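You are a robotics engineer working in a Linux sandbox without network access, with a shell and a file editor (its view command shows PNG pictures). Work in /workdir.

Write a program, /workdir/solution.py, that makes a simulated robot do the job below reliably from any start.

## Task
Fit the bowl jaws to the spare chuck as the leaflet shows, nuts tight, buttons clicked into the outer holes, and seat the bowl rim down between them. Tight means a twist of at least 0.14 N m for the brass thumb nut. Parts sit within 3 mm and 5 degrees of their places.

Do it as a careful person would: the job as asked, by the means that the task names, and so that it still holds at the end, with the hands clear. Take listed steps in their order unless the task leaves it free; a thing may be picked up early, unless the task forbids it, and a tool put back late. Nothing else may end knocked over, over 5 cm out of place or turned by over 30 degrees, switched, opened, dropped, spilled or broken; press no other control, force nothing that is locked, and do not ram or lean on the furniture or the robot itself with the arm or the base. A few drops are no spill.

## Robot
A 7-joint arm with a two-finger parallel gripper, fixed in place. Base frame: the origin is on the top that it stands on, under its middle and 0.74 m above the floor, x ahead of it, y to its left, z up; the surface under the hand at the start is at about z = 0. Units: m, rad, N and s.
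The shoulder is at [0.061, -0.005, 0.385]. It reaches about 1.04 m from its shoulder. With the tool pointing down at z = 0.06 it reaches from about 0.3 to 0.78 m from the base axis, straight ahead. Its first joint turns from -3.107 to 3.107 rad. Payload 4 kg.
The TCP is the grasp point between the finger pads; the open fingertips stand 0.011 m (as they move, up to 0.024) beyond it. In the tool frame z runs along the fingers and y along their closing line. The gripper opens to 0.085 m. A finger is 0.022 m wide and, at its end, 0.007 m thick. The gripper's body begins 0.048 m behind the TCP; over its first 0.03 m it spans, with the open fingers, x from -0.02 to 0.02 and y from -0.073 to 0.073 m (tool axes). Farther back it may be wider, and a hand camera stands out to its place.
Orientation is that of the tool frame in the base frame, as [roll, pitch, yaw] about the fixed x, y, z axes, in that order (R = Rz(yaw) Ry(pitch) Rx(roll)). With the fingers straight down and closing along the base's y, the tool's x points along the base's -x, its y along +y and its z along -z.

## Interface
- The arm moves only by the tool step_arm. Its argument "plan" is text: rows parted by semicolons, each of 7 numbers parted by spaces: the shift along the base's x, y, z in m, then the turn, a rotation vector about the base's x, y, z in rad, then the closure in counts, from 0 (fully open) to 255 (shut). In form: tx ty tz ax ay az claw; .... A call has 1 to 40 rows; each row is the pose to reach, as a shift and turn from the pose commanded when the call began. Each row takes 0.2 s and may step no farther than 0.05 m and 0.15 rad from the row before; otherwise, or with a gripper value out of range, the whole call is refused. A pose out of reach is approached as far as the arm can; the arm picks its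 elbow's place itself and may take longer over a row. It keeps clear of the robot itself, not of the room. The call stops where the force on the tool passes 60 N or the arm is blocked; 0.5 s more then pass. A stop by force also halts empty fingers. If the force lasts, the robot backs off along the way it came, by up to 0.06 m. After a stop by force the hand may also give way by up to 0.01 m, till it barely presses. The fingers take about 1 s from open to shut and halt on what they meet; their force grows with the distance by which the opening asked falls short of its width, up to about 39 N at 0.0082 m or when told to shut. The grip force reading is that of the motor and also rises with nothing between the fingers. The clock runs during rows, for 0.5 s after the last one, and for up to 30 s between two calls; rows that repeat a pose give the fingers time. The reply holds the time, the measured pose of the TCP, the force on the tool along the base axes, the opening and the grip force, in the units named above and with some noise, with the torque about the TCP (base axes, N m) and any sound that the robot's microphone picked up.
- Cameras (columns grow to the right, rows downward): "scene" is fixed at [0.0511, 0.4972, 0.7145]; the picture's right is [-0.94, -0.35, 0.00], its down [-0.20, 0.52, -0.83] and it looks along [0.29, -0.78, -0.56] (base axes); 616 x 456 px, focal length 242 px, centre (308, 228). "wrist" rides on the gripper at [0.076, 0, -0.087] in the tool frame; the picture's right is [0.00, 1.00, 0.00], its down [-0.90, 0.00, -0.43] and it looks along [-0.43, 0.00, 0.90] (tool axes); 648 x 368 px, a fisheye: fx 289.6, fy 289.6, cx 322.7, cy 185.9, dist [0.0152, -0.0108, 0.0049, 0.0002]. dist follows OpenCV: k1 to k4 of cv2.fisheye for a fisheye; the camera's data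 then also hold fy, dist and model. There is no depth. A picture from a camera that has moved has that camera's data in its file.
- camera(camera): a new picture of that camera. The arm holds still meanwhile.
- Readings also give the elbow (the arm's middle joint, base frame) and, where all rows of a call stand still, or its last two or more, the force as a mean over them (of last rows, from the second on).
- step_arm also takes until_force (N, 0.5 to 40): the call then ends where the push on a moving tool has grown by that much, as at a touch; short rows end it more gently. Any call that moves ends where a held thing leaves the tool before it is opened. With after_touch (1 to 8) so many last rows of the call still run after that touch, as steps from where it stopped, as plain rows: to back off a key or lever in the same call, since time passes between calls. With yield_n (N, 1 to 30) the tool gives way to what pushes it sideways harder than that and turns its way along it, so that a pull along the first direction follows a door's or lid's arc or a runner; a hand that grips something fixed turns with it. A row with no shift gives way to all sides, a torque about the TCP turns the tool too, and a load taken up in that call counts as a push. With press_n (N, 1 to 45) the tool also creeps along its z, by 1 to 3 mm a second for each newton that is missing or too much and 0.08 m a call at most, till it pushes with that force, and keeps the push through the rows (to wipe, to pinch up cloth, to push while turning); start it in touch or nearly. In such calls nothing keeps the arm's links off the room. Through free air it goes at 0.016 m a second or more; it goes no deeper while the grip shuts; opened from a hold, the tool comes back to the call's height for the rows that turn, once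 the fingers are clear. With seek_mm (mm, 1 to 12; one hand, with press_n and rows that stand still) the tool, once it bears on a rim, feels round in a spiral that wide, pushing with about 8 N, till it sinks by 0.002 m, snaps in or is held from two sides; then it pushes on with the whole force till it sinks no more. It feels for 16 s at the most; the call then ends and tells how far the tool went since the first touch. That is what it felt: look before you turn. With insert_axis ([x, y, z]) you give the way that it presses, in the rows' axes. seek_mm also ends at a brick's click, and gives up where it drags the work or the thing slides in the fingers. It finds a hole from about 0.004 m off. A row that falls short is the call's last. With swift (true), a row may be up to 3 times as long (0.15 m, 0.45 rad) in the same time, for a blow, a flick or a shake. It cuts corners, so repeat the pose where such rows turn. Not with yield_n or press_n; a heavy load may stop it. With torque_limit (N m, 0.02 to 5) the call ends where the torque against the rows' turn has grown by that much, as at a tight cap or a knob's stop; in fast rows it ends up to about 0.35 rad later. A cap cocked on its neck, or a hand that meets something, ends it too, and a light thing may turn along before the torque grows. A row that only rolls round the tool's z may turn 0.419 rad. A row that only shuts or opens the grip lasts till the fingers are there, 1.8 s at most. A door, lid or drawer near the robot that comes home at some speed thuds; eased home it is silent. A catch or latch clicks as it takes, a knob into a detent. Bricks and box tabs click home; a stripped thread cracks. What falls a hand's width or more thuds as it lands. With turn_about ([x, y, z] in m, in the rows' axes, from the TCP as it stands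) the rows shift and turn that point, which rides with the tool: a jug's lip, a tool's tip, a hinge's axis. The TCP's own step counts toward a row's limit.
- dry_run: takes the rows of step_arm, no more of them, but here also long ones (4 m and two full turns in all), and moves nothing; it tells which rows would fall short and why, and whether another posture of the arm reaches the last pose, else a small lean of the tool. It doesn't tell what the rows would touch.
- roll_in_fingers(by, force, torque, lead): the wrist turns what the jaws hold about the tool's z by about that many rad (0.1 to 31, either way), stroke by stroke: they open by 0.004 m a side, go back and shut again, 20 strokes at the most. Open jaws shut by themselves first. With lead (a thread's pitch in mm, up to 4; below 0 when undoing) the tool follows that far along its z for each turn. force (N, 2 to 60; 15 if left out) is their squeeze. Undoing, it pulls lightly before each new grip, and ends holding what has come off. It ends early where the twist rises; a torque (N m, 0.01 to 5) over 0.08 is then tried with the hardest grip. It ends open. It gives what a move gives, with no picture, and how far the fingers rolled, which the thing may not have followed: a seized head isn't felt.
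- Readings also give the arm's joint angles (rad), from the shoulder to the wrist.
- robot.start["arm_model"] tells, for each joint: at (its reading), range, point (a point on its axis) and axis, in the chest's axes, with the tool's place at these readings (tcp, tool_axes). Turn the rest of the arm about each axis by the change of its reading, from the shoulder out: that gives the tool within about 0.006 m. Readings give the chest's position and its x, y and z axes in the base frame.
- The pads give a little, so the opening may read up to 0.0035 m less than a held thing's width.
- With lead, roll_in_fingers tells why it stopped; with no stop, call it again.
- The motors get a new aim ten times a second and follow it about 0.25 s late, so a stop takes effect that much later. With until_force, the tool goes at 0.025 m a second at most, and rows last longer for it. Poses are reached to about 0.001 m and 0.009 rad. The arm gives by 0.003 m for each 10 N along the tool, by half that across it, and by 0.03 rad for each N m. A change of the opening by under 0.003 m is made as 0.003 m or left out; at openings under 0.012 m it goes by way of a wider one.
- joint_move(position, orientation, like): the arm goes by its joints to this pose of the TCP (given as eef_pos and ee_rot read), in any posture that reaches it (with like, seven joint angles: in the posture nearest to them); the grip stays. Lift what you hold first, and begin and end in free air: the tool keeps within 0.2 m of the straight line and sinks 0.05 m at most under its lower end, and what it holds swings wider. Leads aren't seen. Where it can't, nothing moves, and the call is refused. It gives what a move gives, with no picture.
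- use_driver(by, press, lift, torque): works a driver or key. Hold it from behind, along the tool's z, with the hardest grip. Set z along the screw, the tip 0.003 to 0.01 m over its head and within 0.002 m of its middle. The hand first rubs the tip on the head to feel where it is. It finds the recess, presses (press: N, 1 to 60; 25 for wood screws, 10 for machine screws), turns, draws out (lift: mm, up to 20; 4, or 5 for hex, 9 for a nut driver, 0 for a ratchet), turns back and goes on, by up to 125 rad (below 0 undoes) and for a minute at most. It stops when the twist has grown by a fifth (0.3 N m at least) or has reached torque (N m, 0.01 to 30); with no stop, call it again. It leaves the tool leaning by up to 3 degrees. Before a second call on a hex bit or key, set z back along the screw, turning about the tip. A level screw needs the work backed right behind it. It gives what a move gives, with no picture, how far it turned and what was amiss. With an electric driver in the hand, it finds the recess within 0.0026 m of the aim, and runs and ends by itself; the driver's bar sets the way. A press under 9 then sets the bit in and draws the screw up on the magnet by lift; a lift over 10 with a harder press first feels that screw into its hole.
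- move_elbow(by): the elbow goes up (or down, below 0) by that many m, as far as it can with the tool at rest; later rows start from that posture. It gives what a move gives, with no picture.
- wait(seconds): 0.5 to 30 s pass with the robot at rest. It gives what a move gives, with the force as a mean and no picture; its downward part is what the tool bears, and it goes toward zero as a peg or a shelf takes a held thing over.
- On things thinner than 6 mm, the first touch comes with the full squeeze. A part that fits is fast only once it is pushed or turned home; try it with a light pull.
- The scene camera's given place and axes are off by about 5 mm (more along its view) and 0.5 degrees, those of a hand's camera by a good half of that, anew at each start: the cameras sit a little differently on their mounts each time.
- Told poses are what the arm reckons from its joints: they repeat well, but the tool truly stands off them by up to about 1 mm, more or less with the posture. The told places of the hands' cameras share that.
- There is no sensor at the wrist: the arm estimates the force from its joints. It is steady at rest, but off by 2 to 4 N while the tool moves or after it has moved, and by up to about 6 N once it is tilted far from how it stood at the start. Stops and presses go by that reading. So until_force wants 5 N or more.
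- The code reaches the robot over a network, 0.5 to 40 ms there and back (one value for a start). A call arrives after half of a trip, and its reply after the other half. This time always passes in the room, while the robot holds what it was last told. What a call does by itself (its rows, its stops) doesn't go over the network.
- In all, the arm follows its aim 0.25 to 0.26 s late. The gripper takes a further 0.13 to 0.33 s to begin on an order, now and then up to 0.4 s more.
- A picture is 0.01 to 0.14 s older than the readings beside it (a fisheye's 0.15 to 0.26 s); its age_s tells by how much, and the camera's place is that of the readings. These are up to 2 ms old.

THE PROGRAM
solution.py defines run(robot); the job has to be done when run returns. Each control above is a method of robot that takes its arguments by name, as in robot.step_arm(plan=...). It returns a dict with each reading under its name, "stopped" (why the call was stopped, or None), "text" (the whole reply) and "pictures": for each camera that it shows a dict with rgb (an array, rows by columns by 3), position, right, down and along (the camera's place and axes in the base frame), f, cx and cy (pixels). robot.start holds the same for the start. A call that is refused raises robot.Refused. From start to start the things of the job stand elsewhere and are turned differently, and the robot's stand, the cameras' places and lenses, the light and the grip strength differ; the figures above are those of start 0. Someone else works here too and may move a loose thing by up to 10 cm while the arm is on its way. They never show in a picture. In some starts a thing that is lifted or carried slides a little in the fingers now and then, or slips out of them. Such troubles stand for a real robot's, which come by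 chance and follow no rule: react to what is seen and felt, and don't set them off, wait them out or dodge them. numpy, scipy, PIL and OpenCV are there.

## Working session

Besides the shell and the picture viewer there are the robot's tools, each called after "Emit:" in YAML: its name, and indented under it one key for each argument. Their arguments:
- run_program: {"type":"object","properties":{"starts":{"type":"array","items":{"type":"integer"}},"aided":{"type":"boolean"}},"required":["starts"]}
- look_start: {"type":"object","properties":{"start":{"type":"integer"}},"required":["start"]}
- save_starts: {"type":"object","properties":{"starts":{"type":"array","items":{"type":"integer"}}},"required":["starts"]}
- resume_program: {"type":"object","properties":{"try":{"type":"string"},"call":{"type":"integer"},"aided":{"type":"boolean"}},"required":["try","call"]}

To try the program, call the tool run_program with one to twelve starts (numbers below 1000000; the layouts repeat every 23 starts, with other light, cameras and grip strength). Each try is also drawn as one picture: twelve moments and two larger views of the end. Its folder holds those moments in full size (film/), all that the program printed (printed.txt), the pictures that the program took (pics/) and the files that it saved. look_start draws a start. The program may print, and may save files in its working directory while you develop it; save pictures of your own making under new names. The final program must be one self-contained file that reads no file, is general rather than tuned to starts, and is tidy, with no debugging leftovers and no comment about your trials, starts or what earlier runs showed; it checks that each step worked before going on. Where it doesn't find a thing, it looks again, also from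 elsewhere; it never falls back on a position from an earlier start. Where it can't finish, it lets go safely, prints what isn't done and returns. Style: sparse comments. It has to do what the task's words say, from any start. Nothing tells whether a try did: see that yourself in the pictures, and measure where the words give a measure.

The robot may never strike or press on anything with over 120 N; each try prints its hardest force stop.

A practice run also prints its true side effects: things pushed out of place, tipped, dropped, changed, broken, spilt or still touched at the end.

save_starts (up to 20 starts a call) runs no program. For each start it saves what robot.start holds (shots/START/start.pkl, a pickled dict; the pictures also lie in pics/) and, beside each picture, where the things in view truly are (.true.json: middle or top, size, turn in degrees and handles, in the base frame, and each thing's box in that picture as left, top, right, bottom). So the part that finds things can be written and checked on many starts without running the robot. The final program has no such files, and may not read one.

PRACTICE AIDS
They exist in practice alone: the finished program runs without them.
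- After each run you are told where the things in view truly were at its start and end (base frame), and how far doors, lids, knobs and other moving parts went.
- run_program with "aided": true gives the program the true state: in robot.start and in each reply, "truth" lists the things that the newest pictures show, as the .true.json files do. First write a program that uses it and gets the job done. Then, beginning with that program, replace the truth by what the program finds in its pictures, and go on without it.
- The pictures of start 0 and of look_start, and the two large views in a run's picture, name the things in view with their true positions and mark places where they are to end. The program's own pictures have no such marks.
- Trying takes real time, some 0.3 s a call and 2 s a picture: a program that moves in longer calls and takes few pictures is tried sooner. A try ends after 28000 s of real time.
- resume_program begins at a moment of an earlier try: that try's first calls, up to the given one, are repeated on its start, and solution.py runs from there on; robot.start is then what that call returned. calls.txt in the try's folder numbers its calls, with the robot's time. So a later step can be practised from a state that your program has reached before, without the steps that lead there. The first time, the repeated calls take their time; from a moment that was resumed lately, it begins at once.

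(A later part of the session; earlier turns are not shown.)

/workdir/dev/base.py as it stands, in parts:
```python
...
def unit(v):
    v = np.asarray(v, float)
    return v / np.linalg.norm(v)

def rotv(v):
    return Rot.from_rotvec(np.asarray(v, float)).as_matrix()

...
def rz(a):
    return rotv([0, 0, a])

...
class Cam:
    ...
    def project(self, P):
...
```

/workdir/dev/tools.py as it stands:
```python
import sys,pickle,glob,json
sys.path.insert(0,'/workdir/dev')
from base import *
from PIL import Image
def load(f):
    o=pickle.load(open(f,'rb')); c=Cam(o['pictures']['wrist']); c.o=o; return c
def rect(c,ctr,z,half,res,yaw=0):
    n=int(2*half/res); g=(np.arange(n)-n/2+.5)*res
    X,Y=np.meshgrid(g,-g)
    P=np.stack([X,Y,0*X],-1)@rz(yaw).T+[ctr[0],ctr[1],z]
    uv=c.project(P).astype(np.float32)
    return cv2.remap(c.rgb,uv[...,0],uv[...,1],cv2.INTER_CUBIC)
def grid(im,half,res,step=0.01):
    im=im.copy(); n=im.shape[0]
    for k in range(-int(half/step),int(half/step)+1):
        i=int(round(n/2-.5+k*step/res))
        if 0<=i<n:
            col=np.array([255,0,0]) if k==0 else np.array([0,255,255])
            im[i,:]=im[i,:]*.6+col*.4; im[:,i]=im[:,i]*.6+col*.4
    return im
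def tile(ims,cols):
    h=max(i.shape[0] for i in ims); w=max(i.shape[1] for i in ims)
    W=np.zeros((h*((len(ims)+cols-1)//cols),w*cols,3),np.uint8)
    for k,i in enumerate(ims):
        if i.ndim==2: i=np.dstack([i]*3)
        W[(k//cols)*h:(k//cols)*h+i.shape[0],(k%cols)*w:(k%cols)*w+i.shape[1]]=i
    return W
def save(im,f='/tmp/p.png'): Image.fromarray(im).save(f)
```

View /tmp/p.png

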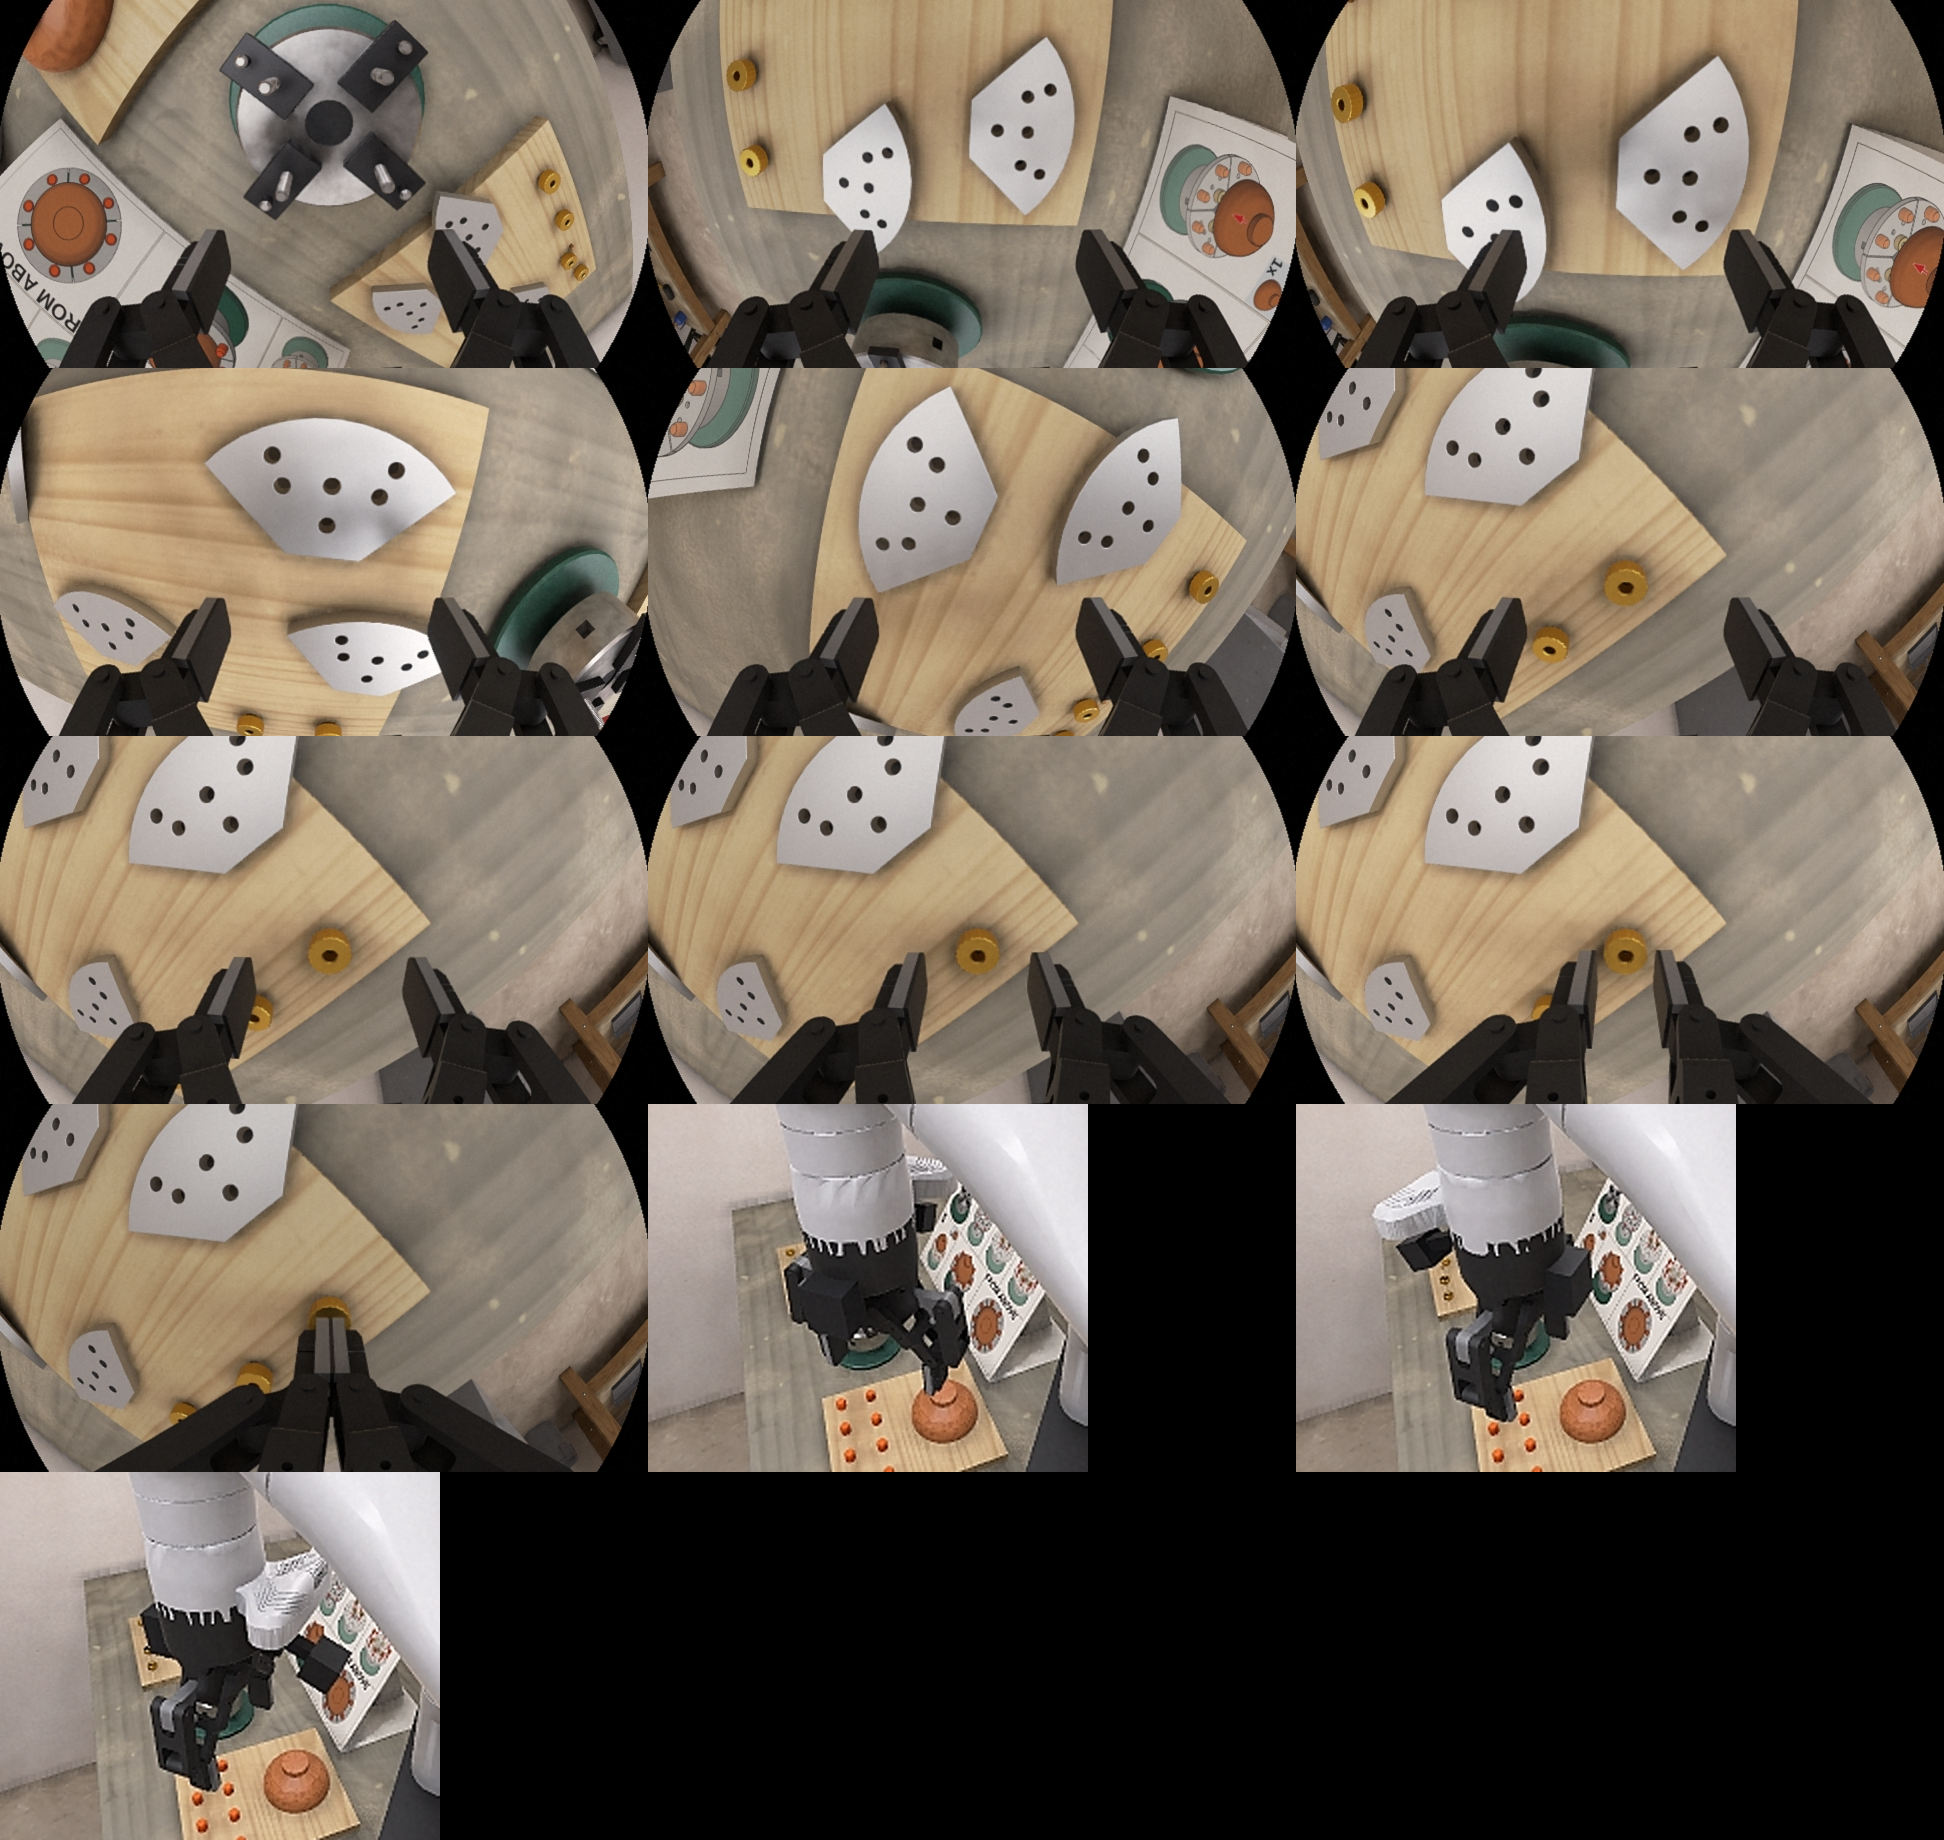

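```bash
cd /workdir/dev; cat > ba.py <<'E'
from tools import *
from scipy.ndimage import map_coordinates, gaussian_filter1d
import copy
def tipz(g): return 0.011+math.sqrt(0.0575**2-(0.037-(0.085-g)/2)**2)-0.044
CR=np.array([[0, 1, 0], [-0.9026, 0, -0.4304], [-0.4304, 0, 0.9026]]).T
def fmask(c,g):
    m=np.zeros(c.rgb.shape[:2],np.uint8); t=tipz(g); Rt=c.R@CR.T; pt=c.pos-Rt@[0.0762,0,-0.087]
    h=g/2
    for s in (-1,1):
        for xs,yz in ((0.0125,[(h-.001,t+.001),(h+.009,t+.001),(h+.015,t-.02),(h+.015,t-.04),(h-.001,t-.04)]),
                      (0.02,[(h+.003,t-.039),(h+.03,t-.036),(max(h+.036,.055),t-.06),(.07,-.085),(0.004,-.085),(0.004,-.07)])):
            P=np.array([[x,s*y,z] for x in (-xs,0,xs) for y,z in yz])
            cv2.fillConvexPoly(m,cv2.convexHull(c.project(P@Rt.T+pt).astype(np.int32)),1)
    m=cv2.dilate(m,np.ones((13,13),np.uint8))
    v,u=np.mgrid[:m.shape[0],:m.shape[1]]
    m[np.hypot(u-c.cx,v-c.cy)>315]=1
    return m
def circle(c,r,n):
    a=(np.arange(n)+.5)*2*np.pi/n; N=np.stack([np.cos(a),np.sin(a),0*a],1)
    return np.array(c)+r*N,N
def line(a,b,n,trim=0.0015):
    a,b=np.array(a,float),np.array(b,float); d=unit(b-a); a=a+d*trim;b=b-d*trim
    return a+(b-a)*np.linspace(0,1,n)[:,None],np.tile([d[1],-d[0],0],(n,1))
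def plate(g):
    out=[]
    for x,y in ((0,g['ys']),(0,g['yd']),(g['xi'],g['yi']),(-g['xi'],g['yi']),(g['xo'],g['yo']),(-g['xo'],g['yo'])):
        out.append((*circle([x,y,0],g['rh'],24),1,None))
    e=g['e']*2**.5; yf=g['yf']
    out.append((*line([-.016,yf,0],[.016,yf,0],20),0,0))
    out.append((*line([.021-e,.021,0],[.053-e,.053,0],30),0,0))
    out.append((*line([-.053+e,.053,0],[-.021+e,.021,0],30),0,0))
    a=np.radians(np.linspace(-41,41,60)); N=np.stack([np.sin(a),np.cos(a),0*a],1)
    out.append((N*g['R'],N,0,0))
    return out
def chuck(g):
    out=[(*circle([0,0,g['zb']],g['rc'],40),1,None)]
    for k in range(4):
        R=rz(k*np.pi/2); w,a,b,z=g['w'],g['r0'],g['r1'],g['zs']
        cs=[[a,-w,z],[b,-w,z],[b,w,z],[a,w,z]]
        for i in range(4):
            P,N=line(cs[i],cs[(i+1)%4],24 if i%2==0 else 14)
            out.append((P@R.T,N@R.T,1,g['zs']-g['zb']))
        P,N=circle([g['rs'],0,g['zt']],g['rt'],16); out.append((P@R.T,N@R.T,-1,None))
        P,N=circle([g['rd'],0,g['zd']],g['rdt'],16); out.append((P@R.T,N@R.T,-1,None))
    return out
def world(model,R,t,c):
    Ps,Ns,Ss,Ws,Ks=[],[],[],[],[]
    for k,(P,N,s,drop) in enumerate(model):
        P=P@R.T+t;N=N@R.T;W=np.ones(len(P))
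        if drop is not None:
            vis=((c.pos0-P)*N).sum(1)>0
            if drop: P=P-np.outer(vis*drop,R[:,2])
            else: W=np.where(vis,0.0,1.0)
        Ps.append(P);Ns.append(N);Ss.append(np.full(len(P),s));Ws.append(W);Ks.append(np.full(len(P),k))
    return [np.concatenate(x) for x in (Ps,Ns,Ss,Ws,Ks)]
def measure(c,P,N,S,reach):
    uv=c.project(P); T=np.cross(N,[0,0,1]); tv=c.project(P+T*1e-4)-uv; tv/=np.linalg.norm(tv,axis=1,keepdims=True)
    n=np.stack([-tv[:,1],tv[:,0]],1); n*=np.sign(((c.project(P+N*1e-4)-uv)*n).sum(1))[:,None]
    s=np.arange(-reach-3,reach+3.01,.25)
    q=(uv[:,None]+n[:,None]*s[None,:,None]).astype(np.float32)
    pr=sum(cv2.remap(c.img,q[...,0]+np.float32(k*tv[:,:1]),q[...,1]+np.float32(k*tv[:,1:]),cv2.INTER_CUBIC) for k in (-.7,0,.7))/3
    g=gaussian_filter1d(pr,2.5,axis=1,order=1)*4
    m=np.where(S[:,None]==0,np.linalg.norm(g,axis=2)/1.73,S[:,None]*g.mean(2))
    sc=m*np.exp(-.5*(s/(reach*1.0))**2); pk=np.zeros_like(m,bool); pk[:,1:-1]=(m[:,1:-1]>=m[:,2:])&(m[:,1:-1]>m[:,:-2]); sc[~pk]=-1; sc[:,abs(s)>reach]=-1
    i=np.clip(sc.argmax(1),1,len(s)-2); r=np.arange(len(P)); a,b,d=m[r,i-1],m[r,i],m[r,i+1]
    off=s[i]+.25*np.clip(.5*(a-d)/np.minimum(a-2*b+d,-1e-6),-1,1)
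    ui=np.clip(np.round(uv).astype(int),0,[647,367])
    ok=(sc[r,i]>2)&(c.mask[ui[:,1],ui[:,0]]==0)&(uv[:,0]>3)&(uv[:,0]<644)&(uv[:,1]>3)&(uv[:,1]<364)
    return uv+n*off[:,None],n,ok*np.minimum(b/15,1)
if __name__=='__main__':
    USE_TOOL=int(sys.argv[1]); GAM=float(sys.argv[2])
    d='/workdir/runs/006_start0/'
    fs=sorted(glob.glob(d+'0*.pkl'))
    cams=[load(f) for f in fs[:12]]
    for c in cams:
        c.img=(255*(c.rgb/255.)**GAM).astype(np.float32); c.mask=fmask(c,c.o['state']['finger_gap']); c.pos0,c.R0=c.pos.copy(),c.R.copy()
        if USE_TOOL:
            s=c.o['state'];R=Rot.from_euler('xyz',s['ee_rot']).as_matrix(); c.pos0=s['eef_pos']+R@[0.0762,0,-0.087]; c.R0=R@CR
    G=dict(ys=.034,yd=.051,xi=.020,yi=.049,xo=.025,yo=.061,rh=.0035,e=.001,yf=.019,R=.078,zb=.068,zs=.076,rc=.0118,w=.011,r0=.018,r1=.059,rs=.034,zt=.102,rt=.0023,rd=.052,zd=.085,rdt=.002,
        cx=.5,cy=-.064,ca=math.radians(139),ax=.623,ay=-.167,aa=math.radians(126),bx=.584,by=-.26,ba=math.radians(135),zp=.028,bias=0)
    for k in 'ab':
        G[k+'x']+=math.sin(G[k+'a'])*.0485; G[k+'y']-=math.cos(G[k+'a'])*.0485
    for k in range(6): G['h%d'%k]=0
    for i in range(len(cams)):
        for k in range(3): G['v%d_%d'%(i,k)]=0
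    G['h2']=0.003
    obs=[(i,'c') for i in range(7)]+[(i,o) for i in range(7,12) for o in 'ab']
    def setcam(G):
        for i,c in enumerate(cams):
            c.pos=c.pos0+c.R0@[G['h0'],G['h1'],G['h2']]+[G['v%d_%d'%(i,k)] for k in range(3)]; c.R=c.R0@rotv([G['h3'],G['h4'],G['h5']])
    def pts(G):
        setcam(G); pm,cm=plate(G),chuck(G)
        return [world(cm if o=='c' else pm,rz(G[o+'a']),np.array([G[o+'x'],G[o+'y'],0 if o=='c' else G['zp']]),cams[i]) for i,o in obs]
    base=['cx','cy','ca','ax','ay','aa','bx','by','ba']+['h%d'%k for k in range(6)]
    geo=['ys','yd','xi','yi','xo','yo','rh','e','yf','R','zb','zs','rc','w','r0','r1','rs','zt','rt','rd','zd','rdt']
    vs=[k for k in G if k[0]=='v']
    for it,reach in enumerate([9,9,7,6,5,4,3,3,2,2,2,1.5,1.5,1.5]):
        free=base+(geo if it>3 else [])+(vs if it>7 else [])
        W=pts(G); M=[measure(cams[i],w[0],w[1],w[2],reach) for (i,o),w in zip(obs,W)]
        wt=np.concatenate([m[2]*w[3] for m,w in zip(M,W)])
        def res(G): return np.concatenate([((cams[i].project(w[0])-m[0])*m[1]).sum(1) for (i,o),w,m in zip(obs,pts(G),M)])
        r=res(G); J=np.stack([(res({**G,k:G[k]+1e-6})-r)/1e-6 for k in free],1); J[np.abs(J).max(1)>1e5]=0
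        dx=np.zeros(len(free))
        pri=np.array([1/0.00015 if k[0]=='v' else 1/.05 for k in free]); x0=np.array([G[k] if k[0]=='v' else 0 for k in free])
        for _ in range(8):
            e=r+J@dx; w=wt/(1+(e/max(reach/4,.4))**2)
            dx=np.linalg.solve(J.T@(J*w[:,None])+np.diag(pri**2),-J.T@(w*r)-pri**2*x0)
        for k,v in zip(free,dx): G[k]+=v
        e=res(G); print(it,np.median(abs(e[wt>.3])).round(3),(wt>.3).sum(),end=' | ')
    print()
    print({k:round(G[k]*1000,2) for k in geo}); print({k:round(G[k]*1000,2) for k in base})
    print(np.array([G[k] for k in vs]).reshape(-1,3).T.round(5)*1000)
    ims=[]
    for j in (1,2,6,12,13,15):
        i,o=obs[j]; c=cams[i]; w=pts(G)[j]; uv=c.project(w[0]); m=uv.mean(0).astype(int)
        x0,y0=max(m[0]-130,0),max(m[1]-110,0)
        im=cv2.resize(c.rgb[y0:y0+220,x0:x0+260],None,fx=2.5,fy=2.5,interpolation=cv2.INTER_CUBIC)
        for p,k in zip(uv,w[3]*M[j][2]):
            cv2.circle(im,tuple(np.round((p-[x0,y0]+.5)*2.5-.5).astype(int)),1,(255,0,0) if k>0 else (0,0,255),-1)
        ims.append(im)
    save(tile(ims,3)); pickle.dump(G,open('G0.pkl','wb'))
E
time python3 ba.py 1 1.0; python3 ba.py 0 2.2;  python3 ba.py 0 1.0
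```

```text
0 0.929 5009 | 1 0.808 5210 | 2 0.773 5190 | 3 0.765 5181 | 4 0.242 5164 | 5 0.229 5168 | 6 0.228 5144 | 7 0.225 5143 | 8 0.165 5119 | 9 0.165 5119 | 10 0.164 5119 | 11 0.16 5064 | 12 0.159 5055 | 13 0.159 5056 | 
{'ys': np.float64(33.03), 'yd': np.float64(49.99), 'xi': np.float64(19.89), 'yi': np.float64(48.06), 'xo': np.float64(24.86), 'yo': np.float64(60.07), 'rh': np.float64(3.44), 'e': np.float64(1.28), 'yf': np.float64(18.18), 'R': np.float64(76.68), 'zb': np.float64(72.49), 'zs': np.float64(79.7), 'rc': np.float64(11.75), 'w': np.float64(10.82), 'r0': np.float64(18.09), 'r1': np.float64(57.91), 'rs': np.float64(33.02), 'zt': np.float64(102.3), 'rt': np.float64(2.05), 'rd': np.float64(49.97), 'zd': np.float64(86.42), 'rdt': np.float64(2.87)}
{'cx': np.float64(500.12), 'cy': np.float64(-64.02), 'ca': np.float64(2435.09), 'ax': np.float64(661.67), 'ay': np.float64(-139.65), 'aa': np.float64(2196.26), 'bx': np.float64(618.02), 'by': np.float64(-226.55), 'ba': np.float64(2356.67), 'h0': np.float64(-2.93), 'h1': np.float64(0.91), 'h2': np.float64(5.89), 'h3': np.float64(-2.4), 'h4': np.float64(-0.32), 'h5': np.float64(-2.66)}
[[ 0.05 -0.01 -0.    0.09 -0.09 -0.02 -0.02 -0.16  0.03  0.08  0.03  0.01]
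 [ 0.12 -0.12  0.05 -0.02 -0.16 -0.11  0.25  0.03  0.16 -0.17 -0.09  0.07]
 [ 0.01 -0.02  0.06 -0.03 -0.02 -0.06  0.05 -0.02  0.11 -0.06 -0.02  0.  ]]
0 0.94 4756 | 1 0.763 5069 | 2 0.737 5056 | 3 0.726 5047 | 4 0.203 5041 | 5 0.193 5026 | 6 0.188 5015 | 7 0.189 5012 | 8 0.135 4962 | 9 0.136 4963 | 10 0.136 4963 | 11 0.133 4902 | 12 0.132 4897 | 13 0.132 4897 | 
{'ys': np.float64(32.98), 'yd': np.float64(49.95), 'xi': np.float64(19.88), 'yi': np.float64(48.03), 'xo': np.float64(24.87), 'yo': np.float64(60.04), 'rh': np.float64(3.6), 'e': np.float64(1.32), 'yf': np.float64(18.19), 'R': np.float64(76.6), 'zb': np.float64(72.45), 'zs': np.float64(79.77), 'rc': np.float64(11.9), 'w': np.float64(10.94), 'r0': np.float64(17.94), 'r1': np.float64(57.92), 'rs': np.float64(32.94), 'zt': np.float64(102.33), 'rt': np.float64(1.96), 'rd': np.float64(49.93), 'zd': np.float64(88.22), 'rdt': np.float64(1.79)}
{'cx': np.float64(500.45), 'cy': np.float64(-63.23), 'ca': np.float64(2432.23), 'ax': np.float64(662.13), 'ay': np.float64(-138.8), 'aa': np.float64(2192.89), 'bx': np.float64(618.17), 'by': np.float64(-225.71), 'ba': np.float64(2353.8), 'h0': np.float64(-2.5), 'h1': np.float64(1.25), 'h2': np.float64(6.22), 'h3': np.float64(-0.23), 'h4': np.float64(-3.15), 'h5': np.float64(0.12)}
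[[ 0.18 -0.06 -0.04 -0.08 -0.11  0.13 -0.02  0.06 -0.04 -0.02 -0.05  0.04]
 [-0.07  0.11 -0.06 -0.04 -0.03  0.04  0.06 -0.09  0.24 -0.07 -0.09  0.01]
 [ 0.05 -0.05 -0.06 -0.04 -0.04  0.    0.14 -0.06 -0.06  0.    0.01  0.11]]
0 0.962 4941 | 1 0.75 5204 | 2 0.73 5190 | 3 0.724 5179 | 4 0.232 5172 | 5 0.225 5165 | 6 0.22 5146 | 7 0.218 5145 | 8 0.164 5117 | 9 0.163 5117 | 10 0.163 5118 | 11 0.158 5068 | 12 0.158 5062 | 13 0.159 5061 | 
{'ys': np.float64(33.01), 'yd': np.float64(49.99), 'xi': np.float64(19.88), 'yi': np.float64(48.06), 'xo': np.float64(24.87), 'yo': np.float64(60.07), 'rh': np.float64(3.44), 'e': np.float64(1.29), 'yf': np.float64(18.14), 'R': np.float64(76.69), 'zb': np.float64(72.54), 'zs': np.float64(79.73), 'rc': np.float64(11.74), 'w': np.float64(10.81), 'r0': np.float64(18.07), 'r1': np.float64(57.86), 'rs': np.float64(32.96), 'zt': np.float64(102.39), 'rt': np.float64(2.05), 'rd': np.float64(49.92), 'zd': np.float64(86.41), 'rdt': np.float64(2.85)}
{'cx': np.float64(500.45), 'cy': np.float64(-63.22), 'ca': np.float64(2432.27), 'ax': np.float64(662.16), 'ay': np.float64(-138.77), 'aa': np.float64(2193.03), 'bx': np.float64(618.2), 'by': np.float64(-225.7), 'ba': np.float64(2353.73), 'h0': np.float64(-2.47), 'h1': np.float64(1.21), 'h2': np.float64(6.21), 'h3': np.float64(-0.47), 'h4': np.float64(-3.26), 'h5': np.float64(0.1)}
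[[ 0.19 -0.06 -0.04 -0.08 -0.09  0.1  -0.02  0.05 -0.03 -0.01 -0.06  0.05]
 [-0.07  0.13 -0.07 -0.02 -0.06  0.02  0.07 -0.1   0.24 -0.07 -0.09  0.02]
 [ 0.07 -0.05 -0.04 -0.03 -0.04 -0.03  0.13 -0.1  -0.07 -0.    0.03  0.14]]
real	0m5.669s
user	0m6.827s
sys	0m0.114s
```

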